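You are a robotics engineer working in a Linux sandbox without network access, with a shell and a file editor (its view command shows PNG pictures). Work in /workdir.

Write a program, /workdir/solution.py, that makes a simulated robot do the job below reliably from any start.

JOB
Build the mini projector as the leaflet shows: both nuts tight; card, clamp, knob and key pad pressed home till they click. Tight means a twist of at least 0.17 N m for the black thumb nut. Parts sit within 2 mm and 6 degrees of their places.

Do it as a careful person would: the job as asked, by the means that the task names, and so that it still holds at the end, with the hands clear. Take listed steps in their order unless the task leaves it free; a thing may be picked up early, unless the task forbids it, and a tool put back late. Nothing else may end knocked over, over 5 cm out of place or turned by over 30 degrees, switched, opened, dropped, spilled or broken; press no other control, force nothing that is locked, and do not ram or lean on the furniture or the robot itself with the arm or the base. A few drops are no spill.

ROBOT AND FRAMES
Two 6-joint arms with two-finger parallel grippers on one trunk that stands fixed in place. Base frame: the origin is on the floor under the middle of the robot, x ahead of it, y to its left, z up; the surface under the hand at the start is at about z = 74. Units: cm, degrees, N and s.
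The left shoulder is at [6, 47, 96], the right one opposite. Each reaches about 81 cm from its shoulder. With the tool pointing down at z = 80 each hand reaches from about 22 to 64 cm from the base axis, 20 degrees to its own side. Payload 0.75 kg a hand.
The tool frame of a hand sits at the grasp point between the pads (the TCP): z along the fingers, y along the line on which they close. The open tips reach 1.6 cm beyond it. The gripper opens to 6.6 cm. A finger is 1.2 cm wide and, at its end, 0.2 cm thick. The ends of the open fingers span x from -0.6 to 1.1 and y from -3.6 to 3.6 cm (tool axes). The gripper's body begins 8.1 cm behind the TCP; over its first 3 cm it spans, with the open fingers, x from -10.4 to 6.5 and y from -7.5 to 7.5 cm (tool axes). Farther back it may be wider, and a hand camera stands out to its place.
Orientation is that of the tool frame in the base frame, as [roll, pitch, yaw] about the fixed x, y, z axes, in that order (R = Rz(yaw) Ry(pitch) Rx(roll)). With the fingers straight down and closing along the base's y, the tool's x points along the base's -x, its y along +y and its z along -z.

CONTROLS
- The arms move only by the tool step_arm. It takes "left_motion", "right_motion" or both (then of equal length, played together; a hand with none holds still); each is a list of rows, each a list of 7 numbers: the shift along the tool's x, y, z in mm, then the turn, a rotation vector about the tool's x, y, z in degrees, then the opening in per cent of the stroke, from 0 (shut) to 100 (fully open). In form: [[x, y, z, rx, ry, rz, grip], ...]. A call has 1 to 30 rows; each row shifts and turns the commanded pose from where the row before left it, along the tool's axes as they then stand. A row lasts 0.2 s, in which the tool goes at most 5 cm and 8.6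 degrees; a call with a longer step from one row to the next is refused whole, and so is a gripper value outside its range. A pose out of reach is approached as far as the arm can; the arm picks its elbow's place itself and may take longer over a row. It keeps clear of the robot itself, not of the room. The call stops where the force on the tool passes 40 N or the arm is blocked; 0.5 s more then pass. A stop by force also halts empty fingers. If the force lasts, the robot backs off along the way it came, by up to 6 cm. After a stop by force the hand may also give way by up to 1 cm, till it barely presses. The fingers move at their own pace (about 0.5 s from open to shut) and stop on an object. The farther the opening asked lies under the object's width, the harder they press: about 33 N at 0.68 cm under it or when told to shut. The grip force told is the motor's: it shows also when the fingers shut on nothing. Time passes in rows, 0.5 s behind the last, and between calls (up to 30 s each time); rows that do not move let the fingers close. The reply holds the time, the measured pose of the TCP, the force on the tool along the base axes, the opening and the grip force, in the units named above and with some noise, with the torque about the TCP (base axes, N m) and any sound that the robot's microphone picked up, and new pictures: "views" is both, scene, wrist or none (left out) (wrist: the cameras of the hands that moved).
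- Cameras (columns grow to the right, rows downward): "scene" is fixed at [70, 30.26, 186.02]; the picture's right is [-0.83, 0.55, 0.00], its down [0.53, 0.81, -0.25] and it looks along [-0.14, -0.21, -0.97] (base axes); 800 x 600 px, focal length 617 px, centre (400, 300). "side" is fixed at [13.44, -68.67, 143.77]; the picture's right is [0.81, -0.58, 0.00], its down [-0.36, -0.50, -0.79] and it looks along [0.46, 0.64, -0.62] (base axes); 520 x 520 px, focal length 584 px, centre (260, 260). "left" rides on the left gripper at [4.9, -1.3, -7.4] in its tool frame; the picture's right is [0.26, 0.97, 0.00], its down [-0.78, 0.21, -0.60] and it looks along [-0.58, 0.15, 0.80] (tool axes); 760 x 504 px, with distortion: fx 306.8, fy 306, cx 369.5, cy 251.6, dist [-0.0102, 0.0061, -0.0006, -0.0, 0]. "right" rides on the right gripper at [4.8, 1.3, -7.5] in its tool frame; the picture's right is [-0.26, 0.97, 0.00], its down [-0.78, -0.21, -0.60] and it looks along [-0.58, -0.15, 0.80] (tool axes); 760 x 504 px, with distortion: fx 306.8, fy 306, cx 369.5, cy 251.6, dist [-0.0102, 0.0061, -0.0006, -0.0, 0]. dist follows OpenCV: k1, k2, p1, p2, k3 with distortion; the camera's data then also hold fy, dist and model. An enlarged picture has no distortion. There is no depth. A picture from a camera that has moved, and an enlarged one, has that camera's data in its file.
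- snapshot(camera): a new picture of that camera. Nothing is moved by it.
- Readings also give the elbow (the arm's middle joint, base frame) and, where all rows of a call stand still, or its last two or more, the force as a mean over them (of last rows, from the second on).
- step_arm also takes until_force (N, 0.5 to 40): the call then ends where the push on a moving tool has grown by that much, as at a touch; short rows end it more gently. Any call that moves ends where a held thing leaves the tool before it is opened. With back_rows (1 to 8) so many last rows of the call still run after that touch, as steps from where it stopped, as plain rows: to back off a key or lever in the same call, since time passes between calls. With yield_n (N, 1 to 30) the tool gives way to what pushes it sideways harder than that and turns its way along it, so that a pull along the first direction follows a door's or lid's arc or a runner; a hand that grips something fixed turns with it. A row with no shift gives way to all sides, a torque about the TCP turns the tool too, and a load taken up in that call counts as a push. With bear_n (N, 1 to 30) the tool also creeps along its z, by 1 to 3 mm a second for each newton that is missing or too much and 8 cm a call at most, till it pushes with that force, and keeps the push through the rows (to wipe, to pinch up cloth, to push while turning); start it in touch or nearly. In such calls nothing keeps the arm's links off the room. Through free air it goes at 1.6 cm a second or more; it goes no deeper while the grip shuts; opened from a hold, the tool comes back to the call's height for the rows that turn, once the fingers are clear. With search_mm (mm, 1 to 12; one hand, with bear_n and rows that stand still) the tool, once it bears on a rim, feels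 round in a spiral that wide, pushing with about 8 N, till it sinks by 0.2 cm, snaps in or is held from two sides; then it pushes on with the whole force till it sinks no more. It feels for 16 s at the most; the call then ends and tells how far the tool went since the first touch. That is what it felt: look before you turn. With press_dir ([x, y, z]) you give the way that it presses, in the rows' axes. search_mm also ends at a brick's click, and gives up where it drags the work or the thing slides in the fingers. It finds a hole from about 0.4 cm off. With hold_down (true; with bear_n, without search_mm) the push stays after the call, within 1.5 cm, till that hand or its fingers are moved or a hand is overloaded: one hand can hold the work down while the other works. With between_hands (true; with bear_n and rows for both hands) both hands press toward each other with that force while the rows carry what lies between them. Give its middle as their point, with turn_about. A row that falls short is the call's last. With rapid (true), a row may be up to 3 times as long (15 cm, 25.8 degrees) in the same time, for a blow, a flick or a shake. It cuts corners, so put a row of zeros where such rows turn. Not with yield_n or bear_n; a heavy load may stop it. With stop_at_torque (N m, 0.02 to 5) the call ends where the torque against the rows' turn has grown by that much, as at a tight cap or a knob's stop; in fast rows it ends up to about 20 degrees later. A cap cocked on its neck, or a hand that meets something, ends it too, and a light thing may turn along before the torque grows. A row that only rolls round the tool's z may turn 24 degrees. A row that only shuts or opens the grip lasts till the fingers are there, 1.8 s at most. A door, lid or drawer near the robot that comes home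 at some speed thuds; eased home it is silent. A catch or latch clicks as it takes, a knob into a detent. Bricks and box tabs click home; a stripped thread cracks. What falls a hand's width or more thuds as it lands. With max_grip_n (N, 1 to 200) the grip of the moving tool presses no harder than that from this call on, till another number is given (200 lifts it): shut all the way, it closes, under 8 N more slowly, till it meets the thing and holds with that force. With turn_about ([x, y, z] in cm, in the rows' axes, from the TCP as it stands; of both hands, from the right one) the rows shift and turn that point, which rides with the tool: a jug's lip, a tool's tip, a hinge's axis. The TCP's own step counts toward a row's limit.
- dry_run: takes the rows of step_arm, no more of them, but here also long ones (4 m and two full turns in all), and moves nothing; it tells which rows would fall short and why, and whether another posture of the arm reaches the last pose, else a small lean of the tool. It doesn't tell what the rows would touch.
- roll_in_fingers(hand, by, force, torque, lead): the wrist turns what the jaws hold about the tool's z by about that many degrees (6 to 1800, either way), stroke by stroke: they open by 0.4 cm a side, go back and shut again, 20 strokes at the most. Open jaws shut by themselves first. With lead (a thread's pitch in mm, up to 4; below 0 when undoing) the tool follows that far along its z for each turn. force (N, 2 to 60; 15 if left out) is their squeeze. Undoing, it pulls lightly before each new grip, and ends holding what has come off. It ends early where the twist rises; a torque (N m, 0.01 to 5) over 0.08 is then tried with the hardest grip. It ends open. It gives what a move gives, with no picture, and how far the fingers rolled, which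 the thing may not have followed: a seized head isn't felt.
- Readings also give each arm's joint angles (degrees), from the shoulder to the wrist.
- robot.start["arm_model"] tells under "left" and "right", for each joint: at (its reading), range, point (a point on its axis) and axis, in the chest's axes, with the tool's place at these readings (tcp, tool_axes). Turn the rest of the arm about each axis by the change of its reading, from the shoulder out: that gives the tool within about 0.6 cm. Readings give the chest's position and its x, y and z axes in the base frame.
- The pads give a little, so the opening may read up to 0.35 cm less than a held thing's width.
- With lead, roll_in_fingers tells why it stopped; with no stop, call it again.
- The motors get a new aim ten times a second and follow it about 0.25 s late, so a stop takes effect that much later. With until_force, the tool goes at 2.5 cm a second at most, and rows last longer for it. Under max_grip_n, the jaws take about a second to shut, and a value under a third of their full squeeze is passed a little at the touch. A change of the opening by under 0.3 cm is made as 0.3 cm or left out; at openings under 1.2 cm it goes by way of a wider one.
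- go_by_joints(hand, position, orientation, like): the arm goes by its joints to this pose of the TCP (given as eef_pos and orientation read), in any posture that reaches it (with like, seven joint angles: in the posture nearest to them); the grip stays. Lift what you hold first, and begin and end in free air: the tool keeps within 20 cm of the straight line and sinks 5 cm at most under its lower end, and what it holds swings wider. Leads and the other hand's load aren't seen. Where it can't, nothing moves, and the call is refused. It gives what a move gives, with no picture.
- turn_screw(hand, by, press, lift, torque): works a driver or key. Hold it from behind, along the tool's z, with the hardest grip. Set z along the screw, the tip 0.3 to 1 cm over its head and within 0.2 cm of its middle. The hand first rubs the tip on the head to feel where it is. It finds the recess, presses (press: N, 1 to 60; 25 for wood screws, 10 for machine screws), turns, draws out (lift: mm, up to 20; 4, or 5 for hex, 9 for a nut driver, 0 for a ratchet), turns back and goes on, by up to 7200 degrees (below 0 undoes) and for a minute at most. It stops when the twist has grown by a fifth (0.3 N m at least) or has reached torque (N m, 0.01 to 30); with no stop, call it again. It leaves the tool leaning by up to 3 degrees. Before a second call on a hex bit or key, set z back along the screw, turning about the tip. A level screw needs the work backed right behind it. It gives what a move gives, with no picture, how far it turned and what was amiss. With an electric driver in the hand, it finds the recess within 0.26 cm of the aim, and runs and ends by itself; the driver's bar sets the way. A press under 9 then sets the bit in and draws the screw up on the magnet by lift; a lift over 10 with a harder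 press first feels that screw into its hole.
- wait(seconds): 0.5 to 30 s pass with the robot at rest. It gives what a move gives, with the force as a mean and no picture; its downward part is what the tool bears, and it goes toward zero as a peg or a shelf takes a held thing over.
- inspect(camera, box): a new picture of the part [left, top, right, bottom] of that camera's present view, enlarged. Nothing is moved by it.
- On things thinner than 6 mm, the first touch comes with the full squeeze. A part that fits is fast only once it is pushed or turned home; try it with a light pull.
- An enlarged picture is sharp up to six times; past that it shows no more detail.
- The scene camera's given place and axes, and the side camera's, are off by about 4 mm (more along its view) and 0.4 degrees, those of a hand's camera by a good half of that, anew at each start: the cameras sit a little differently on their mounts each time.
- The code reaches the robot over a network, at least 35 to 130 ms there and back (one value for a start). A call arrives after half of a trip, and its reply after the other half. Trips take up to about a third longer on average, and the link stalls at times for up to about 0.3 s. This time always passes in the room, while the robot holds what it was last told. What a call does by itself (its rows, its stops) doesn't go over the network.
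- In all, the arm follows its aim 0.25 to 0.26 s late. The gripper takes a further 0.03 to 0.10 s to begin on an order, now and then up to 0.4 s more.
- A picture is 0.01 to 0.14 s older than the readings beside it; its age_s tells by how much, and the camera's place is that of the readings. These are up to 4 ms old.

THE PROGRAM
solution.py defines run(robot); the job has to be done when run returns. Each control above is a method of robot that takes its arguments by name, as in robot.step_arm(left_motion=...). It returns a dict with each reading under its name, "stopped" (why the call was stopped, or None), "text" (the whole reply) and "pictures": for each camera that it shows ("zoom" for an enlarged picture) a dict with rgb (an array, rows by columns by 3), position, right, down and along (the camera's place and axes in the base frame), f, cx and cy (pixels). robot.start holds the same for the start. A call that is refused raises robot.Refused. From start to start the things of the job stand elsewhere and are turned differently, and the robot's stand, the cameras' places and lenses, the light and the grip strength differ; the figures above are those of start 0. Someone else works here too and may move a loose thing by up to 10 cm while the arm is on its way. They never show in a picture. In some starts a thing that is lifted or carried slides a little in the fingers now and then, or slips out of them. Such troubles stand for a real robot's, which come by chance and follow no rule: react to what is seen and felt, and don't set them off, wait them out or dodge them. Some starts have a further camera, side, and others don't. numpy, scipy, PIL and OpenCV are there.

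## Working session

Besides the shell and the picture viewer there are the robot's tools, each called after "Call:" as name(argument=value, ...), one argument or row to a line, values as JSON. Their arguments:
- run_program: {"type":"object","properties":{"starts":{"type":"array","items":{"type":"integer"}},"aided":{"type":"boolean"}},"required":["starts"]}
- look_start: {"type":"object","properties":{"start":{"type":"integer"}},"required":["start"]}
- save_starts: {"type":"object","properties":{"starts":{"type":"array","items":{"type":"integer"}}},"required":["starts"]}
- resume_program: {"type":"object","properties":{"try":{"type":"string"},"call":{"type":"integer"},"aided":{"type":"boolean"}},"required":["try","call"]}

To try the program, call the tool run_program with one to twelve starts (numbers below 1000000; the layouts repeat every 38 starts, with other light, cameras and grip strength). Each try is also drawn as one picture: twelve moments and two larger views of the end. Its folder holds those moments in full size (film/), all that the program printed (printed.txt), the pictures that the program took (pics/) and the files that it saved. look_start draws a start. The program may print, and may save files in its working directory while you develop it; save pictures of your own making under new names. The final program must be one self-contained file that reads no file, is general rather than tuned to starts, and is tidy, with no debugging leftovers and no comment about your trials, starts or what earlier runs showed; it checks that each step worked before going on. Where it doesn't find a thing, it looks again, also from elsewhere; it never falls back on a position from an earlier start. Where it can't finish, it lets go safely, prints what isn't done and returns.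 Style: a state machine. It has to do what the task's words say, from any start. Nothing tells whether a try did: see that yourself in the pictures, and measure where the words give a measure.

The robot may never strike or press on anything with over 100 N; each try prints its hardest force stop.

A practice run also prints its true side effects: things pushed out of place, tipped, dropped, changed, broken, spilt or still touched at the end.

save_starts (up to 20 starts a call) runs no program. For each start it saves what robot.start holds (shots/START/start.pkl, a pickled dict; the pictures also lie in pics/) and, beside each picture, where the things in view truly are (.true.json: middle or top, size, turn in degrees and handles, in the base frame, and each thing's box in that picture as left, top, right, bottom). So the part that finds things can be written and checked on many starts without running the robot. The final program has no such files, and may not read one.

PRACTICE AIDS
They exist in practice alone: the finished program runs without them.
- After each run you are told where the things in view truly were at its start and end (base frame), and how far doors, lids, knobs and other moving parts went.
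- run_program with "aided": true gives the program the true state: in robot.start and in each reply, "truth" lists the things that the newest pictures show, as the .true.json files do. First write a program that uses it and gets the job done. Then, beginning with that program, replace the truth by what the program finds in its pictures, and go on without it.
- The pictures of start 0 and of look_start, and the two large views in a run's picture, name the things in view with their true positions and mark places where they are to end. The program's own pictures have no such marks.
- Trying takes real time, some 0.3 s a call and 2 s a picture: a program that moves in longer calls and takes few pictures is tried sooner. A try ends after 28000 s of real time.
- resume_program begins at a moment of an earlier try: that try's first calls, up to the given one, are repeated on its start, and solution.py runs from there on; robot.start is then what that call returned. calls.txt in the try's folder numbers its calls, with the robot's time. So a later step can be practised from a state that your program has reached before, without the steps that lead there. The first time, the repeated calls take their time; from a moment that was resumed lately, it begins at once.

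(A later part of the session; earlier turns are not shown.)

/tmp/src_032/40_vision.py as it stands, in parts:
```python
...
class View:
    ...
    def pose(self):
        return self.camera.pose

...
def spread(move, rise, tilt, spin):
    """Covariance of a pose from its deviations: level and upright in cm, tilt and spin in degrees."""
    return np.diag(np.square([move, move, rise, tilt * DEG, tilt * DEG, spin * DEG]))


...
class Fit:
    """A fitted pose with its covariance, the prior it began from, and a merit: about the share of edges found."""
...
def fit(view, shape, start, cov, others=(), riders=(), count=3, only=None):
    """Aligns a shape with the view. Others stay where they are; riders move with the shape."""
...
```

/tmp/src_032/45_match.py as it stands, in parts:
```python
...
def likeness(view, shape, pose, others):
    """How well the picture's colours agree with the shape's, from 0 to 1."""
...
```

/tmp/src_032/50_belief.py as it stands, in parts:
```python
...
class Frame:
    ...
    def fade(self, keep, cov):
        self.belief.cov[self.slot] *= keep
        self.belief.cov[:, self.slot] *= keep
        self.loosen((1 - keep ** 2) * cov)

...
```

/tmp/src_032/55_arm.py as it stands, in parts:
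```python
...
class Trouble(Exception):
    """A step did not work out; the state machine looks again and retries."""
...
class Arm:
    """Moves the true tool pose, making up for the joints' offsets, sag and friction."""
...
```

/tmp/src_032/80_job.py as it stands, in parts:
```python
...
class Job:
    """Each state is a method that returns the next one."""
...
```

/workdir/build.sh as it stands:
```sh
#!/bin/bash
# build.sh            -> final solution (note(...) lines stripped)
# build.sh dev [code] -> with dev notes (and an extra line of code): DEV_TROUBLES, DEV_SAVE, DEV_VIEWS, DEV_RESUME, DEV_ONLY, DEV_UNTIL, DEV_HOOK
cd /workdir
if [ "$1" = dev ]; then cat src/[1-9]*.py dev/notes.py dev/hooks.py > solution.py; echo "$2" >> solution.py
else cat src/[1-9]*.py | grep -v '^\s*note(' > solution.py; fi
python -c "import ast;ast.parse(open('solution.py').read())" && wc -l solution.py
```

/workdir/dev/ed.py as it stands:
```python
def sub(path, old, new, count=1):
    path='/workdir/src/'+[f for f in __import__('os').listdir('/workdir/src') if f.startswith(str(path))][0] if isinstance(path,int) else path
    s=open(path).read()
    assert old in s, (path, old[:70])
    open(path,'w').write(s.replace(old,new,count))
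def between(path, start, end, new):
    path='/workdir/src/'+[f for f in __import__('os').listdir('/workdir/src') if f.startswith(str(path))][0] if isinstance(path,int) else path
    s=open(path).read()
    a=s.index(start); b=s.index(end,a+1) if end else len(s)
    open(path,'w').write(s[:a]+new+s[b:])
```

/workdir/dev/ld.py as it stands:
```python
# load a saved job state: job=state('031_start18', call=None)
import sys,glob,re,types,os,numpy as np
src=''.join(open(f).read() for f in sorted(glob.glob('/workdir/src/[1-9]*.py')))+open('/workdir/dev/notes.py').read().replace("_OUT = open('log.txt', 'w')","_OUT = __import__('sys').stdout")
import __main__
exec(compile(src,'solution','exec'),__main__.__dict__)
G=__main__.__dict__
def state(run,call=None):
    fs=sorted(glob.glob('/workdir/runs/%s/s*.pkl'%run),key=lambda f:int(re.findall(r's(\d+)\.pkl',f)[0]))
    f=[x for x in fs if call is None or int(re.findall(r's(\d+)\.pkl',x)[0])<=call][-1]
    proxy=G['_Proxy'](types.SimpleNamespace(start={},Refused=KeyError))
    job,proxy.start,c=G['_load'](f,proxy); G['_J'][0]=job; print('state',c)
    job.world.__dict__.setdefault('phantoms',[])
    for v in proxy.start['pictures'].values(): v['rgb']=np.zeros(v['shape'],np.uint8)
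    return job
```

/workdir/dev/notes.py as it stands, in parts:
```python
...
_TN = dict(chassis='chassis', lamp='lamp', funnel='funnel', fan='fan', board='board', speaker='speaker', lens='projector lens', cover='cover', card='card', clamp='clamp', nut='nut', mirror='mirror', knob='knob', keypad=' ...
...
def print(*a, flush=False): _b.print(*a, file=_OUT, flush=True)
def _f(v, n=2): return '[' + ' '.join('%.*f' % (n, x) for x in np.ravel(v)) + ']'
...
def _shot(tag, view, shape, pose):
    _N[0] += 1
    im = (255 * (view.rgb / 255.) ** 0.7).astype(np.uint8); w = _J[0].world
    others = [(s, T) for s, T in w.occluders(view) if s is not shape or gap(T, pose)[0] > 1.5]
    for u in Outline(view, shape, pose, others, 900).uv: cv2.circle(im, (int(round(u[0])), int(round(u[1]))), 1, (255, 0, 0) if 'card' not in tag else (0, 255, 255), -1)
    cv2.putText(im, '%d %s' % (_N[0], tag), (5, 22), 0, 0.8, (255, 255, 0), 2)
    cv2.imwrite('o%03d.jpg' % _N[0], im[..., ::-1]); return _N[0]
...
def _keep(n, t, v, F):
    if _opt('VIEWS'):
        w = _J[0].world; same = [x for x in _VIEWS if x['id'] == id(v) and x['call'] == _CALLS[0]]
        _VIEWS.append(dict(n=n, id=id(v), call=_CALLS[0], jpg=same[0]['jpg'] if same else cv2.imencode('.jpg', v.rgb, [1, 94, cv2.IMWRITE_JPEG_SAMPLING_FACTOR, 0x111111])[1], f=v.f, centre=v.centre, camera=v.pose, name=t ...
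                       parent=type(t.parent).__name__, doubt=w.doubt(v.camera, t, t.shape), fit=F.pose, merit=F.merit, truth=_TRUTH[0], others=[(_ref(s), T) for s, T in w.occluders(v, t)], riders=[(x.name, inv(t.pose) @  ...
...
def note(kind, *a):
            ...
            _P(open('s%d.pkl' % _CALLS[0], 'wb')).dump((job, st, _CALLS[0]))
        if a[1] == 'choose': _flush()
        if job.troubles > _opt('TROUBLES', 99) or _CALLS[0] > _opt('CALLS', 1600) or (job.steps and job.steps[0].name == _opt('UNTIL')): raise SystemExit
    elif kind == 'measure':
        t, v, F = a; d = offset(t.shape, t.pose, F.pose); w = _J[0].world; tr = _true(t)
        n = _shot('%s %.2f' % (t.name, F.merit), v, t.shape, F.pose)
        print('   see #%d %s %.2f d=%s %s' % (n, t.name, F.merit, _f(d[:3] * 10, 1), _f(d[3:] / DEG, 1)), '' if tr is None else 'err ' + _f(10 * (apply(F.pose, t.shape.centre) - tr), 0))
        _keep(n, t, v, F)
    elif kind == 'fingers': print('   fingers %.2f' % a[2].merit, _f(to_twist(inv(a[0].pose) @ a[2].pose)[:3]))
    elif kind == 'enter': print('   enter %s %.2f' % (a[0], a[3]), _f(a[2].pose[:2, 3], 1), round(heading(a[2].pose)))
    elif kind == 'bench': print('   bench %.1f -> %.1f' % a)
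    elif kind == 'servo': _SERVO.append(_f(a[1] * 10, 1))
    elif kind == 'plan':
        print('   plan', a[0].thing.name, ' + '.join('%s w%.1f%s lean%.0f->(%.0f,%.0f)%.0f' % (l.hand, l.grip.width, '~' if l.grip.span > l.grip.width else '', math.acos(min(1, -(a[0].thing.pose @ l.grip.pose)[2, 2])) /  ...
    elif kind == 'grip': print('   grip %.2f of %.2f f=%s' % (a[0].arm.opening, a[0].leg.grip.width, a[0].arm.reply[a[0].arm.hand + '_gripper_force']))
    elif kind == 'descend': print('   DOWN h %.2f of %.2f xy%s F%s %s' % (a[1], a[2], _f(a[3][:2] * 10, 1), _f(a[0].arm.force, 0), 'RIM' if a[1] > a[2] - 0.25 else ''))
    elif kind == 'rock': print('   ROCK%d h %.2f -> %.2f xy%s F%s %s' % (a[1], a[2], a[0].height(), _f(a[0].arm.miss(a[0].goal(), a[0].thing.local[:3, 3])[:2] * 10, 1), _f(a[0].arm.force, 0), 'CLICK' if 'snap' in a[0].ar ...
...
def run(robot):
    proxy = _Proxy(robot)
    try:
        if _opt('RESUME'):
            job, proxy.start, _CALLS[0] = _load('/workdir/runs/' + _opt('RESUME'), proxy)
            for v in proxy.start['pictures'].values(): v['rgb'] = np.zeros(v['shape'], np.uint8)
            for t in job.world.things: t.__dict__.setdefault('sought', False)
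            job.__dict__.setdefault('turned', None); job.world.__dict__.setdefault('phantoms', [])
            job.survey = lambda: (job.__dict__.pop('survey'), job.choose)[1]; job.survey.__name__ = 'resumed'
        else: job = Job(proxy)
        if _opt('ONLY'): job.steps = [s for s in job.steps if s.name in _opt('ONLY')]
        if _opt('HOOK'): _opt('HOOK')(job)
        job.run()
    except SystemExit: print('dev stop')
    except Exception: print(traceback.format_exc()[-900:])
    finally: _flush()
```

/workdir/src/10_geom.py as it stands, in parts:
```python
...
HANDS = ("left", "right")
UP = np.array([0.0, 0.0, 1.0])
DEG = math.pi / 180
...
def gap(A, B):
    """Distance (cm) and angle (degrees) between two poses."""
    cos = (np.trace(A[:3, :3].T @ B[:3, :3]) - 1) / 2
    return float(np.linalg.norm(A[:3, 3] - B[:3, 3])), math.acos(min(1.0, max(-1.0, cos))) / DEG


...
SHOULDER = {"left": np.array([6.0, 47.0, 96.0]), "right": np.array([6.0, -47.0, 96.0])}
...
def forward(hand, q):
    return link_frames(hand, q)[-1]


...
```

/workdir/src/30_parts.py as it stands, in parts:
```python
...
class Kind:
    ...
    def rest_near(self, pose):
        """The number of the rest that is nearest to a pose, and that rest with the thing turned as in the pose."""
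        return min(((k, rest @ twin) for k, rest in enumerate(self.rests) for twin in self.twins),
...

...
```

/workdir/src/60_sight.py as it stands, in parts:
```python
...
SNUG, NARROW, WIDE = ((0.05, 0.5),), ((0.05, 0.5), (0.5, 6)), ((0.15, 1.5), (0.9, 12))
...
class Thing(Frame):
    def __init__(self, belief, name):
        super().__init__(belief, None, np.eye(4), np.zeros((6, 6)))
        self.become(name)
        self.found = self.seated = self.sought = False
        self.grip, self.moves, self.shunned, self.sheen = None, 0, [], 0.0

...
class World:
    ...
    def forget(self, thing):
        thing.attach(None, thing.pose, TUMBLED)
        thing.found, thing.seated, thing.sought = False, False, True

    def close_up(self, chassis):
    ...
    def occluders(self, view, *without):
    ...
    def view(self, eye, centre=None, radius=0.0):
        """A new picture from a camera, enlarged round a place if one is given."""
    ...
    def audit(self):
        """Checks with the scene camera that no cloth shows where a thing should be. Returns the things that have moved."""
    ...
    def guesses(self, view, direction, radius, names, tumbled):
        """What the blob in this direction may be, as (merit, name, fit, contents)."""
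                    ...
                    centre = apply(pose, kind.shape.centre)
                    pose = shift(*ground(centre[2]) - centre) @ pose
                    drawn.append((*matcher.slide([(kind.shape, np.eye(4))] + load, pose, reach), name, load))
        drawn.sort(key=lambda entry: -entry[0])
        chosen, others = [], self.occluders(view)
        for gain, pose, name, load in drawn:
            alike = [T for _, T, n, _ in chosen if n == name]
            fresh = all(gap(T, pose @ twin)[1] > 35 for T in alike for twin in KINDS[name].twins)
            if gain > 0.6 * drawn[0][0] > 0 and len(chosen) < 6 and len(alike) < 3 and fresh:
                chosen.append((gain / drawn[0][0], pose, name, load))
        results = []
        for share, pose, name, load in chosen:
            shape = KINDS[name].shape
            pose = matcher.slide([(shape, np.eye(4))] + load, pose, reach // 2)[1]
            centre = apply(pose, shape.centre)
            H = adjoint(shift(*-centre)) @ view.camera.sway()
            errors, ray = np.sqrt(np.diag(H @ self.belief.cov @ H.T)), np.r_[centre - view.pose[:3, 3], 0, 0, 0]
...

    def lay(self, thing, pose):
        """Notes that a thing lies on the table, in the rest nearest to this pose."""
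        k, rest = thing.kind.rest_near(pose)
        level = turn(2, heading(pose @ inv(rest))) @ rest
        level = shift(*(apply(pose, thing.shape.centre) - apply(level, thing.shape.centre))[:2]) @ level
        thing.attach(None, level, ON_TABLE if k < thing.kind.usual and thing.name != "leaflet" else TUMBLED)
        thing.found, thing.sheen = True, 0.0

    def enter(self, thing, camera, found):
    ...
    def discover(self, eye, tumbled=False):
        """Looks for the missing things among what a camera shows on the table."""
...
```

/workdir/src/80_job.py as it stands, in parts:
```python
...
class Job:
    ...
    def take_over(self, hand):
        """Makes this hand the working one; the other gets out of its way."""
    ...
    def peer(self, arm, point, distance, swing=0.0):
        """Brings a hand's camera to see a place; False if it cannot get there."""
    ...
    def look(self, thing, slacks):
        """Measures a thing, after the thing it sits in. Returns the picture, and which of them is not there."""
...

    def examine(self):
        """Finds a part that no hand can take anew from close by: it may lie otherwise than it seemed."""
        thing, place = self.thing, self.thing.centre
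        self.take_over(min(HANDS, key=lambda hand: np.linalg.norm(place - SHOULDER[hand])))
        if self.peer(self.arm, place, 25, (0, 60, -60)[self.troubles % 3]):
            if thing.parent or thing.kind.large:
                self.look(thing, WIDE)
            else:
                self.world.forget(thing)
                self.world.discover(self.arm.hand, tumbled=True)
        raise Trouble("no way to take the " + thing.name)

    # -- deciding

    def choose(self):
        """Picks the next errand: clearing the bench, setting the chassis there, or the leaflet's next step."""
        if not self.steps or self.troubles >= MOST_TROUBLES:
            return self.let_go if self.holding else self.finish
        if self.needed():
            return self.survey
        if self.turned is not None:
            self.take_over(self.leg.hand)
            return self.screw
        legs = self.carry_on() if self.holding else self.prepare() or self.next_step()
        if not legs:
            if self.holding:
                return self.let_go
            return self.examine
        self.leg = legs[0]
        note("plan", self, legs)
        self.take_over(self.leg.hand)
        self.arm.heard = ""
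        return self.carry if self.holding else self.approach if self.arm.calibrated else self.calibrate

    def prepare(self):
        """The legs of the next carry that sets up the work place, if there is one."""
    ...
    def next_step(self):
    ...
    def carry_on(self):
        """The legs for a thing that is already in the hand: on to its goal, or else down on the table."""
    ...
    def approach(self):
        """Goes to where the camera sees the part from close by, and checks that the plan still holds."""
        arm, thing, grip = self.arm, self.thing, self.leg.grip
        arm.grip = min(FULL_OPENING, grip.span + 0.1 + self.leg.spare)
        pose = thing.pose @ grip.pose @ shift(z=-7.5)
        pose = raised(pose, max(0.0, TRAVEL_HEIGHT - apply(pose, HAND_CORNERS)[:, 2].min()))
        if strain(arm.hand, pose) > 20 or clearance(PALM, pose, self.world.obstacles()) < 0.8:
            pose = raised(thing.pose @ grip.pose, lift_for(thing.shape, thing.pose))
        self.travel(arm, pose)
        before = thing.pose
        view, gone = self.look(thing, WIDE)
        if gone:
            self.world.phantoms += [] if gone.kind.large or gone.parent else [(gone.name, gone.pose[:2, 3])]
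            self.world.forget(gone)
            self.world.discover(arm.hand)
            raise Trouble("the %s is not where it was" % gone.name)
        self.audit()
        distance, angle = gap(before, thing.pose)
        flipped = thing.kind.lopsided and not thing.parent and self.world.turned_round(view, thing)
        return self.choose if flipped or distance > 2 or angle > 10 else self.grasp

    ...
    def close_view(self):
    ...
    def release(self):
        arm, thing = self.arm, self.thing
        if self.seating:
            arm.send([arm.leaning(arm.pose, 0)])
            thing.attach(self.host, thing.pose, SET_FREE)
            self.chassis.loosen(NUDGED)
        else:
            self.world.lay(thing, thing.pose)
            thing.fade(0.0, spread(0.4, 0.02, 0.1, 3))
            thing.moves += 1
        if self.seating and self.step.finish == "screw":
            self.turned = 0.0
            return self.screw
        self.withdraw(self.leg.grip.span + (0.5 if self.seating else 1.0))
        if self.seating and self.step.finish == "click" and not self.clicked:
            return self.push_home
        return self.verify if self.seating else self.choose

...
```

```bash
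cd /workdir/dev; export OMP_NUM_THREADS=1 OPENBLAS_NUM_THREADS=1; cat > e1.py <<'E'
from ed import *
sub(60,'self.found = self.seated = self.sought = False','self.found = self.seated = self.sought = self.doubtful = False')
sub(60,'''        thing.found, thing.seated, thing.sought = False, False, True
''','''        thing.found, thing.seated, thing.sought, thing.doubtful = False, False, True, len(thing.kind.rests) > 1
''')
sub(60,'and len(alike) < 3 and fresh','and len(alike) < max(3, 6 // len(names)) and fresh')
sub(60,'''    def lay(self, thing, pose):''','''    def reconsider(self, view, thing, rivals):
        """Rates the ways in which a loose part may lie, as (merit, fit): those of an earlier look anew, or else
        all that this view suggests. The best is believed."""
        thing.found = False
        others, prior = self.occluders(view), spread(0.2, 0.15, 3, 4)
        fits = [(merit, fit(view, thing.shape, earlier.pose, prior, others)) for merit, earlier in rivals]
        rivals = [((merit + found.merit * (0.6 + 0.4 * likeness(view, thing.shape, found.pose, others))) / 2, found) for merit, found in fits]
        rivals = rivals or [(merit, found) for merit, _, found, _ in self.guesses(view, thing.centre, thing.shape.radius + 1, [thing.name], True)]
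        rivals = sorted((rival for rival in rivals if rival[0] > 0.15 and rival[1].cov is not None), key=lambda rival: -rival[0])
        note("rivals", thing, view, rivals)
        if rivals:
            self.enter(thing, view.camera, rivals[0][1])
        return rivals

    def lay(self, thing, pose):''')
between(80,'''    def examine(self):''','''    # -- deciding''','''    def examine(self):
        """Looks at a part from two sides and from close by: it may lie otherwise than it seemed."""
        thing, place, rivals, looks = self.thing, self.thing.centre, [], 0
        self.take_over(min(HANDS, key=lambda hand: np.linalg.norm(place - SHOULDER[hand])))
        if not self.arm.calibrated:
            return self.calibrate
        for swing, distance in ((-50, 20), (50, 20), (0, 22), (-90, 24), (90, 24), (0, 32)):
            if looks < 2 and self.peer(self.arm, place, distance, swing):
                looks += 1
                if thing.parent or thing.kind.large:
                    self.look(thing, WIDE)
                else:
                    rivals = self.world.reconsider(self.close_view(), thing, rivals)
        if not thing.found:
            self.lose(thing)
        thing.doubtful = False
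        return self.choose

    def lose(self, thing):
        """Gives up the place where a thing was believed to be, and looks round it."""
        self.world.phantoms += [] if thing.kind.large or thing.parent else [(thing.name, thing.pose[:2, 3])]
        self.world.forget(thing)
        self.world.discover(self.arm.hand)
        raise Trouble("the %s is not where it was" % thing.name)

''')
between(80,'''        legs = self.carry_on() if self.holding else self.prepare()''','''        self.leg = legs[0]''','''        doubtful = [thing for thing in self.world.things if thing.doubtful and thing.known]
        if doubtful and not self.holding:
            self.thing, self.leg = doubtful[0], None
            return self.examine
        legs = self.carry_on() if self.holding else self.prepare() or self.next_step()
        if not legs:
            if self.holding:
                return self.let_go
            self.thing.doubtful, self.leg = True, None
            raise Trouble("no way to take the " + self.thing.name)
''')
between(80,'''            self.world.phantoms += [] if gone.kind.large''','''        self.audit()
        distance, angle = gap(before''','''            self.lose(gone)
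''')
sub(80,'''            self.world.lay(thing, thing.pose)
            thing.fade(0.0, spread(0.4, 0.02, 0.1, 3))
            thing.moves += 1
''','''            held_at = thing.pose
            self.world.lay(thing, held_at)
            thing.fade(0.0, spread(0.4, 0.02, 0.1, 3))
            thing.moves += 1
            thing.doubtful = gap(held_at, thing.pose)[1] > 8 or thing.kind.rest_near(held_at)[0] >= thing.kind.usual
''')
s=open('notes.py').read()
s=s.replace("""    elif kind == 'fingers':""","""    elif kind == 'rivals':
        t, v, R = a; tr = [x for x in _TRUTH[0] if _TN.get(t.name, '#') in x['name']]; tr = min(tr, key=lambda x: np.linalg.norm(np.array(x['centre']) - t.centre), default={})
        n = _shot('%s rivals' % t.name, v, t.shape, R[0][1].pose if R else t.pose); _keep(n, t, v, R[0][1] if R else Fit(t.pose))
        if _VIEWS: _VIEWS[-1]['rivals'] = [(m, f.pose) for m, f in R]
        print('   RIVALS #%d %s' % (n, t.name), ' '.join('r%d:%.2f' % (t.kind.rest_near(f.pose)[0], m) for m, f in R), '| tilt %.0f true' % (math.acos(np.clip(R[0][1].pose[2, 2], -1, 1)) / DEG if R else -1), tr.get('tilt'), tr.get('centre'))
    elif kind == 'fingers':""")
s=s.replace("for t in job.world.things: t.__dict__.setdefault('sought', False)","for t in job.world.things: t.__dict__.setdefault('sought', False); t.__dict__.setdefault('doubtful', False)")
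open('notes.py','w').write(s)
s=open('ld.py').read()
s=s.replace("    job.world.__dict__","    for t in job.world.things: t.__dict__.setdefault('doubtful',False)\n    job.world.__dict__")
open('ld.py','w').write(s)
open('hooks.py','w').write('''
def drop_hook(names, patience=7):
    def hook(job):
        rng = np.random.default_rng(int(job.robot.start['left_eef_pos'][0] * 100)); S = dict(armed=False, done=set(), since=0, left=len(job.steps))
        play0, carry0, choose0 = Arm.play, Job.carry, Job.choose
        def play(arm, rows, **o):
            if S['armed']:
                S['armed'] = False; rows = rows[:30]; k = int(rng.integers(0, max(1, len(rows) - 1)))
                rows = [list(r) for r in rows[:k + 2]]
                for r in rows[k:]: r[6] = min(100, r[6] + 45)
                play0(arm, rows); print('   DROPPED %s row %d at %s' % (job.thing.name, k, _f(job.thing.centre, 0)))
                arm.aim, arm.adrift = forward(arm.hand, arm.joints.read), True
                job.world.forget(job.thing); arm.grip = min(6.6, arm.grip + 2.5)
                raise Trouble('the held thing left the tool (test)')
            return play0(arm, rows, **o)
        def carry(j):
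            if j.step and j.thing.name in names and len(j.steps) not in S['done']:
                S['done'].add(len(j.steps)); S['armed'] = True
            return carry0(j)
        def choose(j):
            if S['left'] != len(j.steps): S['left'], S['since'] = len(j.steps), j.troubles
            if j.steps and j.troubles - S['since'] > patience and not j.holding:
                name = j.steps.pop(0).name; print('GAVE UP ' + name); j.turned = None
                if name == 'board': j.steps = [s for s in j.steps if s.name != 'card']
                if name == 'cover': j.steps = []
                lost = [t for t in j.world.things if t.name == name and not t.seated]
                t = min(lost, key=lambda t: t.known); t.seated, t.doubtful, t.sought = True, False, False
                S['left'], S['since'] = len(j.steps), j.troubles
            return choose0(j)
        Arm.play, Job.carry, Job.choose = play, carry, choose
    return hook
SMALL = ('board', 'speaker', 'card', 'funnel', 'lamp', 'orange plate', 'white plate', 'blue plate', 'fan', 'mirror', 'lens', 'clamp', 'nut', 'keypad', 'knob')
''')
E
python e1.py; cd ..; ./build.sh dev "DEV_TROUBLES=10; DEV_SAVE=1; DEV_VIEWS=1"; cp -r src /tmp/src_033; cd dev; python t_plan.py "[1,12,13,23,25]"
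```

```text
2723 solution.py
1 | bench(32,19,-86) 6 | legs 25 6s []
12 | bench(36,-0,180) 7 | nut(56,-13) 13 r12~ | nut(36,-28) 16 r0+l12+l0 | legs 25 9s []
13 | bench(38,-0,-90) 6 | board(66,9) 11 l38~ | lens(68,-9) 15 r37~ | legs 26 5s []
23 | bench(32,6,-90) 3 | clamp(20,-13) 14 r38+l52+l0 | legs 22 3s ['knob']
25 | bench(42,14,-120) 4 | cover(69,-23) 17 r30~ | legs 25 6s ['knob']
```

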